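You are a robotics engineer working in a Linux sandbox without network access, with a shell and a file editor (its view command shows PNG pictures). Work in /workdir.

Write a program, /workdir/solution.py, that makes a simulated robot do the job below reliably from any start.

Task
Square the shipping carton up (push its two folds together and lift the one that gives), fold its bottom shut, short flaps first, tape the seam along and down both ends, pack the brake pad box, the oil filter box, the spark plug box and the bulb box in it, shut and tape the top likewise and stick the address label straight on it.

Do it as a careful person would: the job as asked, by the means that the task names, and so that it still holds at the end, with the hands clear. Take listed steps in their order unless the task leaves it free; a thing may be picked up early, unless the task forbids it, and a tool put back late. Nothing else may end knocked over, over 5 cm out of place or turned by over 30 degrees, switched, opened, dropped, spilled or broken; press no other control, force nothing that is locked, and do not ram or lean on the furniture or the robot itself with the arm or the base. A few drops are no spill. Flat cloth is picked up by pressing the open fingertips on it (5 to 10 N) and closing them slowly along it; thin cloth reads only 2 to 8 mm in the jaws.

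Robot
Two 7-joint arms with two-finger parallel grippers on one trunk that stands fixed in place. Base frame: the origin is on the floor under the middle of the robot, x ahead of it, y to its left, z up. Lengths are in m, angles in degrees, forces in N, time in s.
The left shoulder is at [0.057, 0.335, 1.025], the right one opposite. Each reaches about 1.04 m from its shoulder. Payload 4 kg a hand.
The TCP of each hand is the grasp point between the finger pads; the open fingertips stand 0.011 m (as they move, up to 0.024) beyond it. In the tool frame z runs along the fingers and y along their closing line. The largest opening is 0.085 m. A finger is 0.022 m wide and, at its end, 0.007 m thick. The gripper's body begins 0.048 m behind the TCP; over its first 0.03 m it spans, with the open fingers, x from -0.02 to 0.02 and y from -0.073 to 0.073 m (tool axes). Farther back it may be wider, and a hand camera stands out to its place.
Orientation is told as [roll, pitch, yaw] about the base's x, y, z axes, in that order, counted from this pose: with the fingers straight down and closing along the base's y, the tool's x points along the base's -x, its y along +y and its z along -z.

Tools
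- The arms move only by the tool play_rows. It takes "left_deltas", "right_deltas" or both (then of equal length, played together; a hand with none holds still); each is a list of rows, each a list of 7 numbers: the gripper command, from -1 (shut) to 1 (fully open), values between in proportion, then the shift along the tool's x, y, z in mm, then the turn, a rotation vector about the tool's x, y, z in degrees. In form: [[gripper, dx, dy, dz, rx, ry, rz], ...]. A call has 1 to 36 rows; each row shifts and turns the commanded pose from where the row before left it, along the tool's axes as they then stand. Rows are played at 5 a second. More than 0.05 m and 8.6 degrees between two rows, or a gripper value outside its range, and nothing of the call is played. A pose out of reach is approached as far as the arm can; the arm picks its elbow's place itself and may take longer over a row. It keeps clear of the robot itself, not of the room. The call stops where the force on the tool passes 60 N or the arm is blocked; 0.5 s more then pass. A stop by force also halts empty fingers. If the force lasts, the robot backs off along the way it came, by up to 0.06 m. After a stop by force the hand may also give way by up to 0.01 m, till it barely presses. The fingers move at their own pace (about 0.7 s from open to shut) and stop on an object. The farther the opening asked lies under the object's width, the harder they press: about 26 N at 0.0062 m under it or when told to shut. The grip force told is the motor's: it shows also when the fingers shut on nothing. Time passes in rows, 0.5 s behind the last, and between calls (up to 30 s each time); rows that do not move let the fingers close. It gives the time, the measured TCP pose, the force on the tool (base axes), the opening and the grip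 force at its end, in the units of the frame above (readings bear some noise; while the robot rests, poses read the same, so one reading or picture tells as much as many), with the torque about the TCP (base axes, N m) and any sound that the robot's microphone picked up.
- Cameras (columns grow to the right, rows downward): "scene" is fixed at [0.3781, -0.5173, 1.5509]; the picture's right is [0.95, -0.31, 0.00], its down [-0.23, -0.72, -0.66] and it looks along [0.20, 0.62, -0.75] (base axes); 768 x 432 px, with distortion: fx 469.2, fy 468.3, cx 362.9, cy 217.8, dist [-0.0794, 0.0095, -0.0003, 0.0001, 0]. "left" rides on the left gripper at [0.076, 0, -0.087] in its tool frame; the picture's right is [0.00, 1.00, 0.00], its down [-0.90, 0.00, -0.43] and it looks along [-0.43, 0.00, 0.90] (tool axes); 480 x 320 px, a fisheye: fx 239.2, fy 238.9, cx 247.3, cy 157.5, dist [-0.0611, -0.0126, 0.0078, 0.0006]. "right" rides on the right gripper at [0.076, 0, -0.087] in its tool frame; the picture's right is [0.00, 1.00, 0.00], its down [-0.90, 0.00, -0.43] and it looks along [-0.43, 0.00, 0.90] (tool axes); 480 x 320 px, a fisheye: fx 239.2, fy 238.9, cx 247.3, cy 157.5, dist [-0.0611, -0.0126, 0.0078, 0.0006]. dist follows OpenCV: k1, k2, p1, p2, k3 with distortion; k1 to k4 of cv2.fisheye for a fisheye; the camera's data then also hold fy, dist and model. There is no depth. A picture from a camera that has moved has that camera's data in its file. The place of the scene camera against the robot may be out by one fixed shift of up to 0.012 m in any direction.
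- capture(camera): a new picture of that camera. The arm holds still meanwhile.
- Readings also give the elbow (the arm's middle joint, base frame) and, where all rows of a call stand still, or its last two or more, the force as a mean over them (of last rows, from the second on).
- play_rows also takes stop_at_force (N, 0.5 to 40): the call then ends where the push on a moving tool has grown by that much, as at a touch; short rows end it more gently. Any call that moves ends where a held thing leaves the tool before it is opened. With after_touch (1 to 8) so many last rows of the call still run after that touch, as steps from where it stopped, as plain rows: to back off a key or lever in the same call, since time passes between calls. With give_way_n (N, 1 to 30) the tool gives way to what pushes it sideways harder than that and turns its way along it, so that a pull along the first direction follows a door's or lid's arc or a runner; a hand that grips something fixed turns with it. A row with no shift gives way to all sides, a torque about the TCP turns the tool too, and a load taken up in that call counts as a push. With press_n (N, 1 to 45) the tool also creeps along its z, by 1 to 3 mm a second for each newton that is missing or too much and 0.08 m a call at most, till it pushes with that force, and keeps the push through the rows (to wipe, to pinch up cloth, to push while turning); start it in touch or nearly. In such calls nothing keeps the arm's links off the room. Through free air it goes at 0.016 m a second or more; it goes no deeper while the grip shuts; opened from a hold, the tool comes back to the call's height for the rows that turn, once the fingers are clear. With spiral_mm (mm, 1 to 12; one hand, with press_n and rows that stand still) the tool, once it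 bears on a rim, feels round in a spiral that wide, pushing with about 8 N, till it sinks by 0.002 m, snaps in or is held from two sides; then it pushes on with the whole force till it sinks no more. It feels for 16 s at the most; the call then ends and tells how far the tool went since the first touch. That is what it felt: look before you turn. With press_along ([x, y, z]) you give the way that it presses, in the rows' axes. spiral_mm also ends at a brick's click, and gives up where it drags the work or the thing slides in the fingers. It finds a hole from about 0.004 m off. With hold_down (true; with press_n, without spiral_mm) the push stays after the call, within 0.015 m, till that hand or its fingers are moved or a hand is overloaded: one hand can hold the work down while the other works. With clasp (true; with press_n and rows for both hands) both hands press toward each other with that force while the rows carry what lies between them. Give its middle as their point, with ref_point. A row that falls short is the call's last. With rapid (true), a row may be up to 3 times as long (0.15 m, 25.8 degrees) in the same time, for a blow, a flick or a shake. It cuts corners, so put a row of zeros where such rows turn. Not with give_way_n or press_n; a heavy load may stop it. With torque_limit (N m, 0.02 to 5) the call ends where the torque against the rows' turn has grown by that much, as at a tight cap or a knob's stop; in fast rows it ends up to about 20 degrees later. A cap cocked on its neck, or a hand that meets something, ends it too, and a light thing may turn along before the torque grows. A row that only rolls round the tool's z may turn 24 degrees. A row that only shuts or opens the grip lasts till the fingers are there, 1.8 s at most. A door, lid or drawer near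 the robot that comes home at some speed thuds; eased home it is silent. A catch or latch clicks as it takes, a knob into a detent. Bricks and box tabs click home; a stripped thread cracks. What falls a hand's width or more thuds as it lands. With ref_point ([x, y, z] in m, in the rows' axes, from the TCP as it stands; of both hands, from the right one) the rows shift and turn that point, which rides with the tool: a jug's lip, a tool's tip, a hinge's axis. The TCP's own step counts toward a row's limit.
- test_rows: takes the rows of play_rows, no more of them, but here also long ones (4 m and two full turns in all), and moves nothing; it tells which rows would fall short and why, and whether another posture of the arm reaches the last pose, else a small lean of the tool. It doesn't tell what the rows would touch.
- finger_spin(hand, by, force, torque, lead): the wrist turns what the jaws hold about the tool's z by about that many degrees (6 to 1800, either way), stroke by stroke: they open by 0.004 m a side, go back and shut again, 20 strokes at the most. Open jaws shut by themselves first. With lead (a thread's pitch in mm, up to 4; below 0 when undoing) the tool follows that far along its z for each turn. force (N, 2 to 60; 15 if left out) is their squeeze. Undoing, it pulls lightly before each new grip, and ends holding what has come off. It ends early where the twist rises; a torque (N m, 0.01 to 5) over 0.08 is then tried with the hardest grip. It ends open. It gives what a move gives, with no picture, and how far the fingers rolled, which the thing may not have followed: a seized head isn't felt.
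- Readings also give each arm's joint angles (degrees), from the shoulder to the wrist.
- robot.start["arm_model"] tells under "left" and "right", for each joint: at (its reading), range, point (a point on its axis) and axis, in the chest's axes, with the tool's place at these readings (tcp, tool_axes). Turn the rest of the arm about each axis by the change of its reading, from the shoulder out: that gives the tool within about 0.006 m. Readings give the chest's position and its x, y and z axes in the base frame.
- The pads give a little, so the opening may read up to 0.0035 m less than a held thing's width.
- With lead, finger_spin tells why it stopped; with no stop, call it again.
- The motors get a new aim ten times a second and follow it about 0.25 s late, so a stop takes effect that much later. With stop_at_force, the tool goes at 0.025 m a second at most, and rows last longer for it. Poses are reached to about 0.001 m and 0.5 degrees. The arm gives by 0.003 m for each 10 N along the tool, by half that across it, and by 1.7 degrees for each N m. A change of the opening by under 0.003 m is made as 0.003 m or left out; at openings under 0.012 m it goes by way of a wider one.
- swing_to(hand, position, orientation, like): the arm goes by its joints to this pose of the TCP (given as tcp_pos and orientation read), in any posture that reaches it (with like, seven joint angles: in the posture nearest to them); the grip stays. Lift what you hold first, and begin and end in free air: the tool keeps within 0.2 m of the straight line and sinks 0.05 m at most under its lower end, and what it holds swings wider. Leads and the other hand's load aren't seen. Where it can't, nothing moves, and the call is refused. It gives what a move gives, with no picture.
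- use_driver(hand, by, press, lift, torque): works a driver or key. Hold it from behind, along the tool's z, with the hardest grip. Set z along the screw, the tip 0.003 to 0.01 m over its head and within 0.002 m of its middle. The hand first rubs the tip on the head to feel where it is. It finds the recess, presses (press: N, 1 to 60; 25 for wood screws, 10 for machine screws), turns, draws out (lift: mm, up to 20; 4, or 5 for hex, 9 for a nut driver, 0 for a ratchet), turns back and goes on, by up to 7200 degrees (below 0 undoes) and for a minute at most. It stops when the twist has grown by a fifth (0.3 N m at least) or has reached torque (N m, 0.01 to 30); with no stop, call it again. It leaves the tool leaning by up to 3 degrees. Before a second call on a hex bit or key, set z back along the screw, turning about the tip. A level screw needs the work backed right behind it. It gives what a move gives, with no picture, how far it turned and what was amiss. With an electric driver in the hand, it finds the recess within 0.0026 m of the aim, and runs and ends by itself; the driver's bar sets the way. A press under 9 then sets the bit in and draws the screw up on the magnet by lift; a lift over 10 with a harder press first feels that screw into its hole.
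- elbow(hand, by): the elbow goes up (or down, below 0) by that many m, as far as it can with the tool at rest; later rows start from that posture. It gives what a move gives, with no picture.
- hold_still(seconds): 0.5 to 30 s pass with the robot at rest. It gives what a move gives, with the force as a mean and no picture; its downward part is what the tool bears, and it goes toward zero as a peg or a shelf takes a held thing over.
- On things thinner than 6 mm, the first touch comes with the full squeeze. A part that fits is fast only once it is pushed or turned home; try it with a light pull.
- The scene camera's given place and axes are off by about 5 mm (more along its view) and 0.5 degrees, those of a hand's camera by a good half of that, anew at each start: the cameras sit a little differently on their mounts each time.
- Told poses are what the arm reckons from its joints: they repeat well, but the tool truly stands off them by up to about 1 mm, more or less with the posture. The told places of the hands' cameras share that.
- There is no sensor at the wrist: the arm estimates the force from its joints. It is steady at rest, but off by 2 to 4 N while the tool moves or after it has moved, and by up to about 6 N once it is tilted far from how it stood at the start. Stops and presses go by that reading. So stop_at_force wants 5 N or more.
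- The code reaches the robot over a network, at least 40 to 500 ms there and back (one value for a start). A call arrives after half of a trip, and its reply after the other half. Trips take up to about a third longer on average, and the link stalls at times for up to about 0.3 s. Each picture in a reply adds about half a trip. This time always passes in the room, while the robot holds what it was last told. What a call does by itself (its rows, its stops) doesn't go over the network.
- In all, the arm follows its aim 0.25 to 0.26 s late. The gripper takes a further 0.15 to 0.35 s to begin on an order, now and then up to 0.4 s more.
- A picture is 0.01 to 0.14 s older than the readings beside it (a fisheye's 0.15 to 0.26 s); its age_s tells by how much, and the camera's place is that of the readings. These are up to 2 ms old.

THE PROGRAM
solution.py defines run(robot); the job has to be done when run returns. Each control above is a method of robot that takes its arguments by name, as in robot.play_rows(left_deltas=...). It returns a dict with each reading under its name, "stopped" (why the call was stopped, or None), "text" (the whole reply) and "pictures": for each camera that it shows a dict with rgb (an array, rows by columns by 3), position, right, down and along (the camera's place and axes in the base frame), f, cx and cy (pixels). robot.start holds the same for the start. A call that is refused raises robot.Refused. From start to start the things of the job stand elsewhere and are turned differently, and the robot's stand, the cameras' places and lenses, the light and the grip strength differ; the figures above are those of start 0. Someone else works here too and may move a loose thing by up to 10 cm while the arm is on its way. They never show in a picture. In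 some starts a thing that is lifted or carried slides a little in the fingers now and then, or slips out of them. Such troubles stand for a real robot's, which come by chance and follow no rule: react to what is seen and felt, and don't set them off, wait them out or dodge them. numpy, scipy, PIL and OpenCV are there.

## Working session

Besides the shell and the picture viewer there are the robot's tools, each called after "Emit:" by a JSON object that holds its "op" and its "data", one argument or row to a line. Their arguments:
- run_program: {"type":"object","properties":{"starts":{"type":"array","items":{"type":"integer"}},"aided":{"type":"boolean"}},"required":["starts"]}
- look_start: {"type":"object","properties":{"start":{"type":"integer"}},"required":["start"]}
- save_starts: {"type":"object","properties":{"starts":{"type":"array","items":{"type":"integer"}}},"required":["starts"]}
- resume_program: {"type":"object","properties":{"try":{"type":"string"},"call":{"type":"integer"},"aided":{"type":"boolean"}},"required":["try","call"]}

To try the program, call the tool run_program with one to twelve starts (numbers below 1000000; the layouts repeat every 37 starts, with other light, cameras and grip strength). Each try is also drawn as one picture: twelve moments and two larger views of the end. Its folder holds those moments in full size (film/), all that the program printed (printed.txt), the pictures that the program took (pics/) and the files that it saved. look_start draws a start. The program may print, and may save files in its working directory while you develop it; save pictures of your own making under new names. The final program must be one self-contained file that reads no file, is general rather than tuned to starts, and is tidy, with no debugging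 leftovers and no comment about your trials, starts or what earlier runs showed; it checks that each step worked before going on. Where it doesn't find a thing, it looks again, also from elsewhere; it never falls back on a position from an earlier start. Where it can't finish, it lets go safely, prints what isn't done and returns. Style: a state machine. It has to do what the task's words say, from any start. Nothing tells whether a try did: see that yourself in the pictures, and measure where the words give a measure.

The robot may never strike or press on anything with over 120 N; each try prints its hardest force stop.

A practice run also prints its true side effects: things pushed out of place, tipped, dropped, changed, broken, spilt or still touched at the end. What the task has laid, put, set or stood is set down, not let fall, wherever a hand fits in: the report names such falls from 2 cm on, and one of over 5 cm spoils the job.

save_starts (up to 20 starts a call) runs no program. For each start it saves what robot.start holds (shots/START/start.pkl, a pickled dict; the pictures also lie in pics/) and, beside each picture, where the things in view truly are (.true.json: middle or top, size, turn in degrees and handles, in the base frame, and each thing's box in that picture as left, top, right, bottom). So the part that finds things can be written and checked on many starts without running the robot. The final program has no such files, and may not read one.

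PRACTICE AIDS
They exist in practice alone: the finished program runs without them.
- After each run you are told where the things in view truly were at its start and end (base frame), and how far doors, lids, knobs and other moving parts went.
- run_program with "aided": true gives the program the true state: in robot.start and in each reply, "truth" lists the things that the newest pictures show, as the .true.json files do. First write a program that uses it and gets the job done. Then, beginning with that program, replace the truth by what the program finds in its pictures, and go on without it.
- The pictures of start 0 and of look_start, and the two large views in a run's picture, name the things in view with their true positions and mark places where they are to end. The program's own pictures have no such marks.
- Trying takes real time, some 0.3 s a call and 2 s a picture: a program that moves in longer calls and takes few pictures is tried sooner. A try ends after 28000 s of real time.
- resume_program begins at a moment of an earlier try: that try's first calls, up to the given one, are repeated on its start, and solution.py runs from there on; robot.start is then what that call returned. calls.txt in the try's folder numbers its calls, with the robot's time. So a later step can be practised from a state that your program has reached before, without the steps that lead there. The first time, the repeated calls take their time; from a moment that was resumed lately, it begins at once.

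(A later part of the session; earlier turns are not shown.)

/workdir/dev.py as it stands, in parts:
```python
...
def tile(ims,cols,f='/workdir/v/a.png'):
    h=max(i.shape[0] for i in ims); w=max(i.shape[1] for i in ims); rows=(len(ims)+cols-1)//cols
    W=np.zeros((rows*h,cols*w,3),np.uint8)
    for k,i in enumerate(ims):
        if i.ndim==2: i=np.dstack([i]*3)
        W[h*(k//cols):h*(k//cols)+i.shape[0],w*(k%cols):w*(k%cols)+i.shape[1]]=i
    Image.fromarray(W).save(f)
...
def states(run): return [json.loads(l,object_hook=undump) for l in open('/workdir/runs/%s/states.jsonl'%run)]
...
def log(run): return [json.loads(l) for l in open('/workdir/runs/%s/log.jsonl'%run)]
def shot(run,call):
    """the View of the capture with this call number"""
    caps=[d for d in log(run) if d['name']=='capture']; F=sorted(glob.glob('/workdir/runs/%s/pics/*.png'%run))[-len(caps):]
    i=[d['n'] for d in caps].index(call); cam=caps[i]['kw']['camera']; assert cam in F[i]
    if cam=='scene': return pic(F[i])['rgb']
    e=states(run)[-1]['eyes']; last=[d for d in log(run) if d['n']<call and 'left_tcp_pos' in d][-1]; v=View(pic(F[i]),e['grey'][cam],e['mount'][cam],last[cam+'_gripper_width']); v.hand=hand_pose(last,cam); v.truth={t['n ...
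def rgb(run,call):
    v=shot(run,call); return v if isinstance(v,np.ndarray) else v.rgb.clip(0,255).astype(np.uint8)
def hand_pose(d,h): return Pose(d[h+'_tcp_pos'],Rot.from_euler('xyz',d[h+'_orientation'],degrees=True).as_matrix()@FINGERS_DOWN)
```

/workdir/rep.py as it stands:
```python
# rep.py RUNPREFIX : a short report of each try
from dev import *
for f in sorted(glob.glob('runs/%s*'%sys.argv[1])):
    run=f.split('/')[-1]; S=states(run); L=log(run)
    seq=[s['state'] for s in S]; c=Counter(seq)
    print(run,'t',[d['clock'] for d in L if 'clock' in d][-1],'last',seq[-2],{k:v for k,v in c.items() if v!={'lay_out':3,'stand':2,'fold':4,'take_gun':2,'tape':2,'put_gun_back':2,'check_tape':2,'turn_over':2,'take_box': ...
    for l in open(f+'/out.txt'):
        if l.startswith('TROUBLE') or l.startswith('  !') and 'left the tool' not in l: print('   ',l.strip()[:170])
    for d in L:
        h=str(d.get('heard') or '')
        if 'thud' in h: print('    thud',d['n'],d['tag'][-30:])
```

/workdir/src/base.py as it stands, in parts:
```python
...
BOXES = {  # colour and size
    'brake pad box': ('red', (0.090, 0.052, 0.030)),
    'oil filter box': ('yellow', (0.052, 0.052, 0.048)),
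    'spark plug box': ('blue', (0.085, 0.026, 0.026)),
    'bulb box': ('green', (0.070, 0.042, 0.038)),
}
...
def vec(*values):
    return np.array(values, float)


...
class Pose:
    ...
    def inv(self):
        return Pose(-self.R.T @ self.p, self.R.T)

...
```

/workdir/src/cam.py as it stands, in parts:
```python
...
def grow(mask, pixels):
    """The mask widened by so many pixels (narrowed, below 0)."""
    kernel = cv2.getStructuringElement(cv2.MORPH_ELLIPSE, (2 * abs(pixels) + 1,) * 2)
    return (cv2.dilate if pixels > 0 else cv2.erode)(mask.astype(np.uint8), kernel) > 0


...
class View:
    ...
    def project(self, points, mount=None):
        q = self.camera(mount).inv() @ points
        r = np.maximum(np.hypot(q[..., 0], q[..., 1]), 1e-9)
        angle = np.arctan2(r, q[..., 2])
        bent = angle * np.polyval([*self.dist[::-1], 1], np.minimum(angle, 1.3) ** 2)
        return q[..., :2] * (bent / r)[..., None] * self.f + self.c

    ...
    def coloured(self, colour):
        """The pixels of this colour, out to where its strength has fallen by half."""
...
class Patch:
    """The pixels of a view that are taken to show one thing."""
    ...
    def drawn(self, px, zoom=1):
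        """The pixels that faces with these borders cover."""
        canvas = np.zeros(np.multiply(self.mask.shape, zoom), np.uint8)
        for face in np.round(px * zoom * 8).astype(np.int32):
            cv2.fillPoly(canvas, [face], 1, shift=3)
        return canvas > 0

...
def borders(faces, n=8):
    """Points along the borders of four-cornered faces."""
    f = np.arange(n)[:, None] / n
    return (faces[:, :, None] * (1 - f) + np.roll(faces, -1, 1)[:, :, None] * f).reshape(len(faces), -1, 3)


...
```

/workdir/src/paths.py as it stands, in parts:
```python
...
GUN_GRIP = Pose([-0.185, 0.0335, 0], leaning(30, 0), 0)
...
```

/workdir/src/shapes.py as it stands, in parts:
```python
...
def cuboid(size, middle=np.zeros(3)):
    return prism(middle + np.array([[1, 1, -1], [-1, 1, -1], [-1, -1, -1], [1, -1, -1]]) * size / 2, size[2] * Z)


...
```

```bash
cd /workdir; python3 rep.py 059 | cut -c1-200; for r in 16 22; do echo == $r; grep -E "grip|# (tape|take_gun|put_gun)|see [0-9]* tape" runs/059_start$r/out.txt | awk '/^# tape/{c=0} /grip/{c++; if(c>2) next} {print}' | cut -c1-150 | grep -v "^#"; done; python3 - <<'E'
from dev import *
ims=[]
for run in ('059_start14','059_start32','059_start22'):
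    for n in [d['n'] for d in log(run) if d['name']=='capture' and 'contents' in d['tag']][-3:]:
        C=[s for s in states(run) if s['call']<n][-1]['job']['carton']; v=shot(run,n)
        inside = Patch(v, v.clear).drawn(v.project(borders(C @ cuboid((0.15, 0.22, 0)))))
        print(run,n,[int((grow(v.coloured(c), -1) & inside).sum()) for c,_ in BOXES.values()]); im=rgb(run,n).copy(); im[inside&~grow(inside,-1)]=255; ims.append(im[30:270,80:400])
tile(ims,3)
E
```

```text
059_start14 t 676.0 last take_box {'lay_out': 2, 'fold': 2, 'take_gun': 1, 'tape': 1, 'put_gun_back': 1, 'check_tape': 1, 'take_box': 5, 'pack_box': 3, 'check_packed': 3}
    ! 253 work:1561/state:1641/pack_box:1460  row 2 (left hand): the force on the tool changed by as much as was asked; the commanded pose now lies on the row's line, as far 
    TROUBLE 270 the bulb box is not to be seen [('take_box', 1417), ('find_boxes', 1143), ('box', 1085)]
    TROUBLE 286 the bulb box is not to be seen [('take_box', 1417), ('find_boxes', 1143), ('box', 1085)]
059_start16 t 1148.4 last tape {'take_gun': 9, 'tape': 7}
    ! 211 work:1561/state:1641/pack_box:1460  row 2 (left hand): the force on the tool changed by as much as was asked; the commanded pose now lies on the row's line, as far 
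    ! 232 work:1561/state:1641/pack_box:1451  row 6 (left hand): the force on the tool changed by as much as was asked; the commanded pose now lies on the row's line, as far 
    ! 256 work:1561/state:1641/pack_box:1460  row 2 (left hand): the force on the tool changed by as much as was asked; the commanded pose now lies on the row's line, as far 
    ! 273 work:1561/state:1641/pack_box:1451  row 6 (left hand): the force on the tool changed by as much as was asked; the commanded pose now lies on the row's line, as far 
    TROUBLE 477 the tape gun slipped out of the fingers [('take_gun', 1353), ('lift_gun', 1230), ('move', 313)]
    TROUBLE 499 the tape gun had fallen on its face [('take_gun', 1353), ('lift_gun', 1237)]
    TROUBLE 514 the tape gun slipped out of the fingers [('take_gun', 1353), ('lift_gun', 1230), ('move', 313)]
    TROUBLE 535 the tape gun slipped out of the fingers [('tape', 1365), ('set_gun_down', 1240), ('come_down', 1130)]
    thud 477 41/take_gun:1353/lift_gun:1230
    thud 535 41/tape:1365/set_gun_down:1240
059_start22 t 1097.9 last tape {'take_gun': 9, 'tape': 9, 'put_gun_back': 1, 'check_tape': 1}
    ! 210 work:1561/state:1641/pack_box:1460  row 2 (left hand): the force on the tool changed by as much as was asked; the commanded pose now lies on the row's line, as far 
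    ! 235 work:1561/state:1641/pack_box:1460  row 2 (left hand): the force on the tool changed by as much as was asked; the commanded pose now lies on the row's line, as far 
    ! 254 work:1561/state:1641/pack_box:1451  row 6 (left hand): the force on the tool changed by as much as was asked; the commanded pose now lies on the row's line, as far 
    ! 273 work:1561/state:1641/pack_box:1451  row 6 (left hand): the force on the tool changed by as much as was asked; the commanded pose now lies on the row's line, as far 
059_start32 t 459.7 last take_box {'fold': 2, 'take_gun': 1, 'tape': 1, 'put_gun_back': 1, 'check_tape': 1, 'take_box': 3, 'pack_box': 1, 'check_packed': 1}
    ! 208 work:1561/state:1641/pack_box:1460  row 2 (left hand): the force on the tool changed by as much as was asked; the commanded pose now lies on the row's line, as far 
    TROUBLE 225 the oil filter box is not to be seen [('take_box', 1417), ('find_boxes', 1143), ('box', 1085)]
    TROUBLE 241 the oil filter box is not to be seen [('take_box', 1417), ('find_boxes', 1143), ('box', 1085)]
== 16
   see 92 tape gun [0.748, -0.5261, 0.769, -20.599] 0.0 0.92 | true ([0.635, -0.429, 0.769], -21.0, 0, [[0.542, -0.412, 0.769]])
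   grip 103 [ 1.6  0.  -2.2] droop 2.1 0.9 roller err x 0 z 2 F 30.4
   grip 108 [ 2.1  0.  -2.1] droop 2.2 0.9 roller err x 1 z 3 F 30.5
   see 317 tape gun [0.7532, -0.5227, 0.769, -18.9514] 0.0 0.9 | true ([0.638, -0.429, 0.769], -19.0, 0, [[0.544, -0.415, 0.769]])
   grip 328 [-1.6  0.  -2.8] droop 6.5 0.9 roller err x 1 z 0 F 31.1
   grip 334 [-1.3  0.  -2.5] droop 6.6 0.89 roller err x 1 z 3 F 30.7
   see 403 tape gun [0.7534, -0.5242, 0.769, -19.1833] 0.0 0.91 | true ([0.638, -0.43, 0.769], -19.0, 0, [[0.544, -0.415, 0.769]])
   grip 414 [-0.8  0.  -2.7] droop 7.3 0.89 roller err x 1 z 2 F 31.1
   grip 417 [-0.8  0.  -2.7] droop 7.1 0.85 roller err x 1 z 0 F 30.9
   see 426 tape gun [0.7525, -0.523, 0.769, -19.1275] 0.0 0.9 | true ([0.637, -0.429, 0.769], -20.0, 0, [[0.543, -0.414, 0.769]])
   grip 435 [-0.9  0.  -2.4] droop 8.5 0.89 roller err x 1 z 2 F 31.2
   grip 438 [-0.7  0.  -2.7] droop 8.7 0.86 roller err x 1 z 3 F 31.0
   see 447 tape gun [0.7534, -0.5241, 0.769, -19.0107] 0.0 0.9 | true ([0.638, -0.43, 0.769], -19.0, 0, [[0.544, -0.415, 0.769]])
   grip 456 [-0.9  0.  -1.3] droop 9.5 0.88 roller err x 1 z 2 F 30.7
   grip 461 [-0.6  0.  -1.5] droop 10.0 0.86 roller err x 1 z 2 F 30.6
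   see 470 tape gun [0.7538, -0.5228, 0.769, -19.0684] 0.0 0.9 | true ([0.638, -0.429, 0.769], -19.0, 0, [[0.545, -0.414, 0.769]])
   see 484 tape gun [0.6516, -0.3229, 0.769, 50.2419] 1.0 0.8 | true ([0.55, -0.42, 0.767], 50.0, 175, [[0.477, -0.48, 0.761]])
   see 486 tape gun [0.651, -0.323, 0.769, 49.8917] 1.0 0.88 | true ([0.55, -0.42, 0.767], 50.0, 175, [[0.476, -0.48, 0.761]])
   see 507 tape gun [0.8373, -0.4913, 0.769, 0.2283] 0.0 0.9 | true ([0.697, -0.441, 0.769], 0.0, 0, [[0.604, -0.459, 0.769]])
   see 521 tape gun [0.7994, -0.515, 0.769, 17.0399] 0.0 0.94 | true ([0.651, -0.509, 0.769], 17.0, 0, [[0.567, -0.553, 0.769]])
   see 523 tape gun [0.7993, -0.5159, 0.769, 17.3826] 0.0 0.9 | true ([0.651, -0.509, 0.769], 17.0, 0, [[0.567, -0.553, 0.769]])
   grip 534 [-2.9  0.   1.5] droop 15.8 0.87 roller err x 1 z 2 F 30.3
== 22
   see 93 tape gun [0.7915, -0.3751, 0.769, 12.7191] 0.0 0.91 | true ([0.644, -0.355, 0.769], 12.0, 0, [[0.557, -0.392, 0.769]])
   grip 104 [ 1.4  0.  -2. ] droop 1.9 0.94 roller err x -0 z 2 F 22.6
   grip 109 [ 2.1  0.  -2. ] droop 2.1 0.92 roller err x -1 z 2 F 23.0
   see 316 tape gun [0.7965, -0.374, 0.769, 13.3741] 0.0 0.9 | true ([0.649, -0.355, 0.769], 13.0, 0, [[0.561, -0.393, 0.769]])
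   grip 327 [-2.1  0.  -3.7] droop 12.6 0.9 roller err x 1 z 1 F 22.1
   grip 330 [-2.3  0.  -3.8] droop 12.5 0.85 roller err x 1 z 1 F 22.7
   see 339 tape gun [0.7961, -0.3745, 0.769, 13.0352] 0.0 0.9 | true ([0.649, -0.355, 0.769], 13.0, 0, [[0.561, -0.393, 0.769]])
   grip 351 [-2.3  0.  -4.2] droop 12.4 0.9 roller err x 0 z 1 F 22.4
   grip 354 [-1.9  0.  -3.7] droop 12.2 0.86 roller err x 1 z 1 F 22.9
   see 363 tape gun [0.7965, -0.3732, 0.769, 13.5641] 0.0 0.9 | true ([0.649, -0.355, 0.769], 13.0, 0, [[0.562, -0.393, 0.769]])
   grip 375 [-2.2  0.  -4. ] droop 12.3 0.9 roller err x 0 z 1 F 22.9
   grip 378 [-2.2  0.  -4.2] droop 12.0 0.85 roller err x 1 z 2 F 23.3
   see 387 tape gun [0.7965, -0.3745, 0.769, 13.0567] 0.0 0.9 | true ([0.649, -0.355, 0.769], 13.0, 0, [[0.561, -0.393, 0.769]])
   grip 399 [-2.1  0.  -4. ] droop 12.6 0.9 roller err x -0 z 2 F 23.2
   grip 402 [-2.4  0.  -3.3] droop 12.1 0.86 roller err x 0 z 0 F 23.2
   see 411 tape gun [0.7959, -0.3739, 0.769, 13.2327] 0.0 0.89 | true ([0.649, -0.355, 0.769], 13.0, 0, [[0.561, -0.393, 0.769]])
   grip 423 [-2.4  0.  -3.9] droop 11.8 0.9 roller err x 0 z 2 F 22.7
   grip 426 [-2.7  0.  -3.5] droop 11.6 0.86 roller err x 1 z 2 F 22.4
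   see 435 tape gun [0.7955, -0.3736, 0.769, 13.3032] 0.0 0.9 | true ([0.648, -0.355, 0.769], 13.0, 0, [[0.561, -0.393, 0.769]])
   grip 447 [-2.5  0.  -3.8] droop 12.1 0.9 roller err x -1 z 2 F 22.5
   grip 450 [-2.5  0.  -3.6] droop 12.0 0.86 roller err x 1 z 3 F 22.5
   see 459 tape gun [0.7959, -0.3734, 0.769, 13.4251] 0.0 0.9 | true ([0.648, -0.355, 0.769], 13.0, 0, [[0.561, -0.392, 0.769]])
   grip 471 [-2.5  0.  -4.6] droop 11.4 0.9 roller err x -0 z 1 F 22.6
   grip 474 [-3.1  0.  -4.6] droop 11.2 0.85 roller err x 1 z 2 F 22.5
   see 483 tape gun [0.7956, -0.3732, 0.769, 13.4401] 0.0 0.89 | true ([0.648, -0.355, 0.769], 13.0, 0, [[0.561, -0.392, 0.769]])
   grip 495 [-2.   0.  -4.2] droop 12.5 0.9 roller err x -0 z 1 F 23.1
   grip 498 [-2.5  0.  -3.2] droop 12.0 0.85 roller err x 0 z 2 F 22.9
059_start14 211 [0, 0, 757, 0]
059_start14 233 [0, 572, 749, 0]
059_start14 256 [0, 667, 718, 0]
059_start32 211 [0, 8, 0, 0]
059_start22 238 [641, 692, 0, 0]
059_start22 258 [474, 470, 0, 1397]
059_start22 278 [528, 566, 321, 1398]
```

View /workdir/v/a.png

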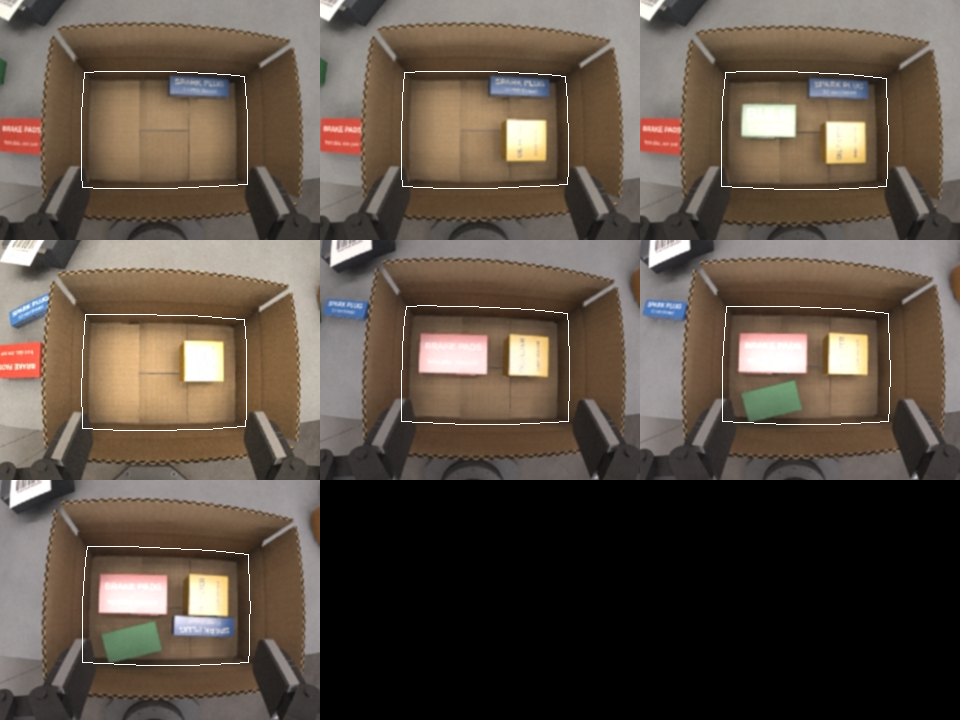

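```bash
cd /workdir; cat > gl.py <<'E'
# gl.py RUN... : each pick-up of the gun: droop/slide after each call
from dev import *
for run in sys.argv[1:]:
    L=log(run); out=None
    for d in L:
        if 'right_tcp_pos' not in d or d['name'] in('capture','refused'): continue
        if 'lift_gun' in d['tag'] and d['right_grasp_force']>5 and d['right_gripper_width']>0.01 and out is None: out=[run[4:],d['n'],'t%d'%d['clock'],'F%d'%d['right_grasp_force'],'z%.1f'%(1000*d['right_tcp_pos'][2]-769)]; t0=d['clock']
        if out is not None:
            t={t['name']:t for t in d.get('truth',[])}.get('red tape gun')
            if t and len(out)<12:
                I=(hand_pose(d,'right')@GUN_GRIP.inv()).inv(); c,h=I@t['centre'],I@t['handles'][0]
                out.append('%s%d:%.0f°/%.0f/w%.1f'%(d['name'][0],d['clock']-t0,np.degrees(np.arctan2(h[2]-c[2],c[0]-h[0])),1000*c[0]+140.5,1000*d['right_gripper_width']))
            if d['right_grasp_force']<5 or d['right_gripper_width']<0.01: print(*out); out=None
E
python3 gl.py 050_start8 050_start9 050_start10 058_start13 058_start16 059_start16 059_start22 | cut -c1-175 | head -22; python3 - <<'E'
from dev import *
for run,n in (('059_start14',253),('059_start16',211),('059_start16',256),('059_start22',210),('059_start22',235),('059_start32',208)):
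    d=[d for d in log(run) if d['n']==n][0]; print(d['left_tcp_pos'][2],d['left_force'],d['left_wrist_torque'])
E
```

```text
start13 99 t199 F37 z-0.3 p0:0°/1/w22.1 p1:9°/1/w22.1 p4:8°/1/w22.1 s9:9°/0/w22.1 s14:9°/2/w22.1 p15:9°/1/w22.1 p20:9°/1/w22.1
start13 122 t246 F38 z-0.1 p0:0°/0/w22.1 p1:-0°/-0/w22.1 p4:-0°/0/w22.1 p8:0°/1/w22.1 p11:-0°/1/w22.1 p14:-0°/0/w22.1 p16:1°/1/w22.1
start16 101 t214 F31 z0.7 p0:-0°/0/w21.8 p1:7°/3/w21.8 p3:9°/3/w21.8 s13:9°/3/w21.8 p14:9°/3/w21.8 s24:10°/3/w21.8 p25:10°/3/w21.8
start16 124 t266 F31 z-0.8 p0:0°/1/w21.8 p1:4°/3/w21.8 p3:4°/2/w21.8 s13:4°/2/w21.8 p14:4°/2/w21.8 p17:4°/2/w21.8 p21:4°/2/w21.8
start16 97 t201 F30 z-0.6 p0:0°/-0/w21.8 p1:-0°/0/w21.8 p4:1°/1/w21.8 s8:1°/0/w21.8 s12:1°/-0/w21.8 p12:1°/-0/w21.8 p15:0°/0/w21.8
start16 322 t693 F31 z-0.7 p0:0°/2/w21.8 p1:6°/3/w21.8 p4:5°/4/w21.8 s9:6°/3/w21.8 s13:6°/3/w21.8 p14:6°/3/w21.8 p17:6°/3/w21.8
start16 408 t887 F31 z-0.2 p0:-0°/1/w21.8 p1:6°/2/w21.8 p4:6°/2/w21.8 s8:6°/2/w21.8 s12:6°/3/w21.8 p13:6°/3/w21.8 p18:7°/2/w21.8
start16 431 t931 F30 z0.4 p0:0°/0/w21.8 p1:8°/3/w21.8 p4:7°/3/w21.8 p8:8°/2/w21.8 p13:8°/2/w21.8 p16:7°/3/w21.8 p19:8°/3/w21.8
start16 452 t971 F30 z1.4 p0:0°/0/w21.8 p1:9°/3/w21.8 p4:9°/3/w21.8 p9:9°/3/w21.8 s13:9°/3/w21.8 s17:9°/2/w21.8 p18:9°/3/w21.8
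start16 475 t1017 F30 z-0.7 p0:-0°/1/w21.8 p1:5°/3/w21.8 p3:-6°/-83/w0.0
start16 491 t1042 F31 z-3.5 p0:6°/68/w21.8 p1:20°/66/w21.8 p3:24°/64/w21.8 s14:21°/66/w21.8 p15:21°/65/w21.8 p17:18°/67/w21.8 p23:115°/-75/w21.8
start16 512 t1099 F31 z-0.3 p0:-0°/0/w21.8 p1:5°/3/w21.8 p3:0°/-46/w0.0
start16 528 t1123 F30 z0.2 p0:0°/1/w21.8 p1:15°/3/w21.8 p4:15°/3/w21.8 s10:15°/4/w21.8 s17:15°/3/w21.8 p18:15°/3/w21.8
start22 98 t198 F22 z-0.6 p0:-0°/-1/w22.0 p1:1°/-1/w22.0 p3:0°/-0/w22.0 s9:1°/-0/w22.0 s14:1°/-2/w22.0 p15:1°/-1/w22.0 p18:1°/-1/w22.0
start22 321 t696 F22 z0.6 p0:0°/1/w22.0 p1:11°/3/w22.0 p4:11°/3/w22.0 s10:11°/3/w22.0 s14:12°/2/w22.0 p15:12°/3/w22.0 p20:11°/3/w22.0
start22 345 t748 F23 z0.0 p0:-0°/1/w22.0 p1:11°/3/w22.0 p4:11°/4/w22.0 s10:12°/3/w22.0 s15:11°/3/w22.0 p16:11°/3/w22.0 p21:11°/4/w22.0
start22 369 t801 F22 z0.1 p0:0°/1/w22.0 p1:11°/3/w22.0 p4:12°/3/w22.0 s9:11°/3/w22.0 s14:11°/3/w22.0 p15:11°/3/w22.0 p20:11°/3/w22.0
start22 393 t853 F22 z0.1 p0:0°/1/w22.0 p1:11°/3/w22.0 p4:11°/4/w22.0 s10:12°/3/w22.0 s15:11°/2/w22.0 p16:11°/2/w22.0 p21:11°/4/w22.0
start22 417 t905 F22 z0.0 p0:-0°/2/w22.0 p1:11°/4/w22.0 p4:11°/4/w22.0 s9:11°/4/w22.0 s14:11°/3/w22.0 p15:11°/3/w22.0 p20:11°/4/w22.0
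start22 441 t958 F23 z0.0 p0:-0°/0/w22.0 p1:11°/3/w22.0 p4:12°/4/w22.0 s10:11°/4/w22.0 s15:11°/3/w22.0 p16:11°/3/w22.0 p21:11°/4/w22.0
start22 465 t1010 F22 z-1.2 p0:-0°/1/w22.0 p1:6°/3/w22.0 p4:11°/4/w22.0 s11:11°/4/w22.0 s15:11°/4/w22.0 p16:11°/3/w22.0 p22:10°/4/w22.0
start22 489 t1064 F23 z0.3 p0:-0°/1/w22.0 p1:11°/4/w22.0 p4:11°/3/w22.0 s10:11°/4/w22.0 s15:12°/3/w22.0 p15:12°/2/w22.0 p21:11°/4/w22.0
0.8042 [-1.0, 0.5, 2.8] [-0.15, -0.05, 0.07]
0.8156 [-0.5, 1.2, 1.7] [0.0, -0.01, 0.05]
0.7971 [0.1, 3.4, 1.3] [-0.29, 0.23, 0.25]
0.7965 [-1.2, -0.8, 2.1] [0.34, -0.15, 0.02]
0.8146 [0.9, -0.7, 3.8] [0.27, 0.09, 0.03]
0.8145 [0.5, -1.1, 0.9] [0.26, -0.04, 0.02]
```

```bash
cd /workdir; python3 - <<'E'
from dev import *
import os
R=[]
for f in sorted(glob.glob('runs/04[6-9]*')+glob.glob('runs/05*')):
    run=f[5:]
    if not os.path.exists(f+'/log.jsonl'): continue
    L=[d for d in log(run) if 'right_tcp_pos' in d and d['name'] not in('capture','refused')]
    def rel(d):
        t={t['name']:t for t in d.get('truth',[])}.get('red tape gun')
        if not t: return None
        I=(hand_pose(d,'right')@GUN_GRIP.inv()).inv(); c,h=I@t['centre'],I@t['handles'][0]
        return np.degrees(np.arctan2(h[2]-c[2],c[0]-h[0])),1000*(c+h)/2-vec(-186.9,42,0)
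    for a,b,c,e in zip(L,L[1:],L[2:],L[3:]):
        if 'take_gun' in b['tag'] and a['right_grasp_force']<5<b['right_grasp_force'] and rel(b) and rel(e) and rel(c):
            R.append((rel(c)[0],run[:3]+run[9:],b['right_grasp_force'],rel(b)[1].round(1),np.round(vec(*b['right_force'])-a['right_force']).astype(int),np.round(vec(*b['right_wrist_torque'])-a['right_wrist_torque'],1),rel(c)[1].round(0)))
for r in sorted(R,key=lambda r:r[0]): print('%.0f'%r[0],*r[1:])
E
```

```text
-1 05932 37.2 [0.4 1.  1. ] [1 0 2] [ 0.   0.2 -0.2] [0. 1. 1.]
-0 0589 24.6 [ 0.5 -0.6  0.7] [-1 -2  3] [-0.   0.3 -0.2] [-0. -1.  0.]
-0 05312 34.7 [ 0.1  0.2 -0. ] [-2  0  4] [0.2 0.1 0.1] [0. 1. 0.]
-0 05311 28.8 [-1.4 -0.1 -0.1] [ 0 -1  2] [-0.1 -0.1 -0.2] [-1.  0.  0.]
-0 05813 38.0 [0.2 1.2 0.1] [1 0 1] [ 0.  -0.2  0.1] [-1.  1. -0.]
-0 05010 43.4 [-1.2 -0.3 -0. ] [1 2 4] [-0.4  0.3 -0.2] [-1. -0. -0.]
-0 0475 41.3 [-0.5 -0.1  0.6] [0 0 0] [ 0.1 -0.1  0. ] [-1. -0.  0.]
-0 05211 27.6 [-0.5  0.2  0.5] [ 0 -1  1] [-0.1 -0.4 -0. ] [ -0.  -0. -30.]
-0 0508 24.8 [-0.7  0.3  0.5] [0 0 0] [ 0.1 -0.  -0.1] [-1.  0.  0.]
-0 05812 34.7 [1.3 0.3 1.4] [-1  1  2] [-0.2 -0.1 -0.1] [1. 0. 1.]
-0 05010 42.8 [0.4 0.1 1.2] [0 0 1] [ 0.1 -0.1  0.1] [-0.  0.  1.]
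-0 05916 30.8 [-0.1  0.2  0.6] [-1  0  1] [ 0.  -0.1 -0.1] [-0.  1.  1.]
-0 05914 39.3 [ 1.8 -0.1  2. ] [ 0 -2  1] [0.2 0.  0.1] [2. 1. 2.]
0 05814 40.1 [-0.4 -0.1 -0. ] [0 0 1] [0.  0.1 0.1] [-1. -0. -0.]
0 05832 36.2 [-0.9  0.7  0.1] [ 0 -1  0] [-0.1 -0.2 -0. ] [-1.  1. -0.]
0 05811 27.9 [-0.5 -0.  -0.2] [0 0 1] [ 0.3 -0.1 -0. ] [-1.  0. -0.]
0 0509 25.0 [-0.7 -0.9 -0.1] [0 0 0] [ 0.1  0.1 -0. ] [-1. -1.  0.]
0 0509 24.2 [ 0.1 -1.1  0.5] [-1 -1  1] [ 0.2  0.1 -0.1] [ 0. -1.  1.]
0 05032 36.5 [0.  0.9 0.8] [0 0 1] [-0.  -0.3 -0.1] [-0.  1.  1.]
0 05815 39.4 [1.1 0.3 1.8] [-2  0 -2] [-0.2 -0.  -0.1] [1. 0. 2.]
1 05922 22.5 [-1.3 -0.2  0.6] [1 0 1] [ 0.1  0.1 -0. ] [-1. -0.  1.]
1 05317 19.8 [-2.2  0.4 -0.5] [ 0 -2  2] [0.2 0.1 0. ] [-2.  0. -1.]
1 0529 25.0 [ 0.2 -0.9  0.4] [0 0 1] [-0.2 -0.2 -0.2] [ 0. -1.  0.]
2 0539 24.4 [-1.  -0.7 -0.4] [ 1 -1  2] [ 0.1 -0.2  0. ] [-0. -1. -0.]
3 05217 19.9 [-0.9  0.4 -0. ] [-1  0  0] [ 0.  -0.2 -0. ] [0. 0. 1.]
3 0508 24.6 [0.3 0.4 0.1] [0 0 1] [-0.2 -0.1 -0.1] [1. 0. 1.]
4 05816 31.0 [ 0.5 -0.3  0.8] [-1  0  1] [ 0.1  0.2 -0. ] [2. 0. 2.]
5 05916 30.9 [0.6 0.2 0.7] [-1 -2  0] [ 0.3 -0.1 -0. ] [3. 0. 1.]
5 0465 40.9 [ 0.9 -0.5  0.5] [0 0 0] [ 0.1 -0.   0. ] [2. 0. 2.]
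5 05916 31.2 [ 0.  -0.1  0.3] [ 0 -1  0] [-0.   0.3  0. ] [2. 0. 2.]
6 05916 31.3 [0.9 0.5 0.2] [0 0 0] [ 0.1 -0.   0. ] [2. 0. 1.]
6 05916 31.1 [1.7 0.3 0.7] [0 0 0] [ 0.  -0.2  0. ] [3. 0. 2.]
6 05922 22.8 [ 0.9 -0.3  1.1] [0 1 0] [-0.1  0.   0. ] [ 3. -0.  2.]
7 05816 31.0 [-0.1  0.2 -0.7] [0 0 2] [-0.2 -0.  -0.1] [2. 0. 1.]
7 0485 40.8 [ 1.9 -0.1 -0.2] [0 0 1] [0.2 0.1 0.1] [ 4. -0.  1.]
8 05916 30.9 [-0.3 -0.1 -0.4] [0 0 0] [ 0.  -0.1 -0. ] [3. 0. 1.]
9 05813 37.8 [0.7 1.2 0.3] [-2 -2  4] [-0.  -0.2 -0.1] [  1.   2. -19.]
9 05916 30.7 [-0.1  0.1 -1.4] [0 0 0] [ 0.1  0.1 -0. ] [3. 0. 1.]
9 05212 34.7 [-0.8 -0.1  0.1] [0 0 1] [0.1 0.2 0. ] [  0.   1. -11.]
11 05922 23.1 [0.5 0.1 0. ] [-1  1  2] [-0.2  0.1  0. ] [ 4. -0.  2.]
11 05922 22.9 [ 1.5 -0.3 -0. ] [-1  1  1] [ 0.1 -0.   0.1] [ 5. -0.  2.]
11 05922 22.9 [ 0.5 -0.2 -0.1] [0 0 0] [0.1 0.1 0. ] [ 4. -0.  2.]
11 05922 22.6 [ 0.2 -0.2 -0.1] [0 0 1] [-0.1  0.   0. ] [ 4. -0.  2.]
11 05922 23.3 [ 0.6 -0.1 -0.3] [0 0 0] [ 0.   0.  -0.1] [4. 0. 2.]
11 05922 23.0 [ 0.3 -0.6 -0. ] [0 1 0] [ 0.   0.1 -0.1] [4. 0. 2.]
11 05922 22.4 [ 0.2 -0.4 -0.6] [0 1 0] [-0.   0.1  0. ] [4. 0. 1.]
15 05916 30.5 [ 0.4  0.1 -0.2] [0 0 0] [-0.1 -0.1 -0. ] [ 5.  1. -3.]
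20 05916 31.3 [ 68.3 -17.5 -13.2] [0 0 1] [-0.  -0.1 -0.1] [ 68. -17. -26.]
```

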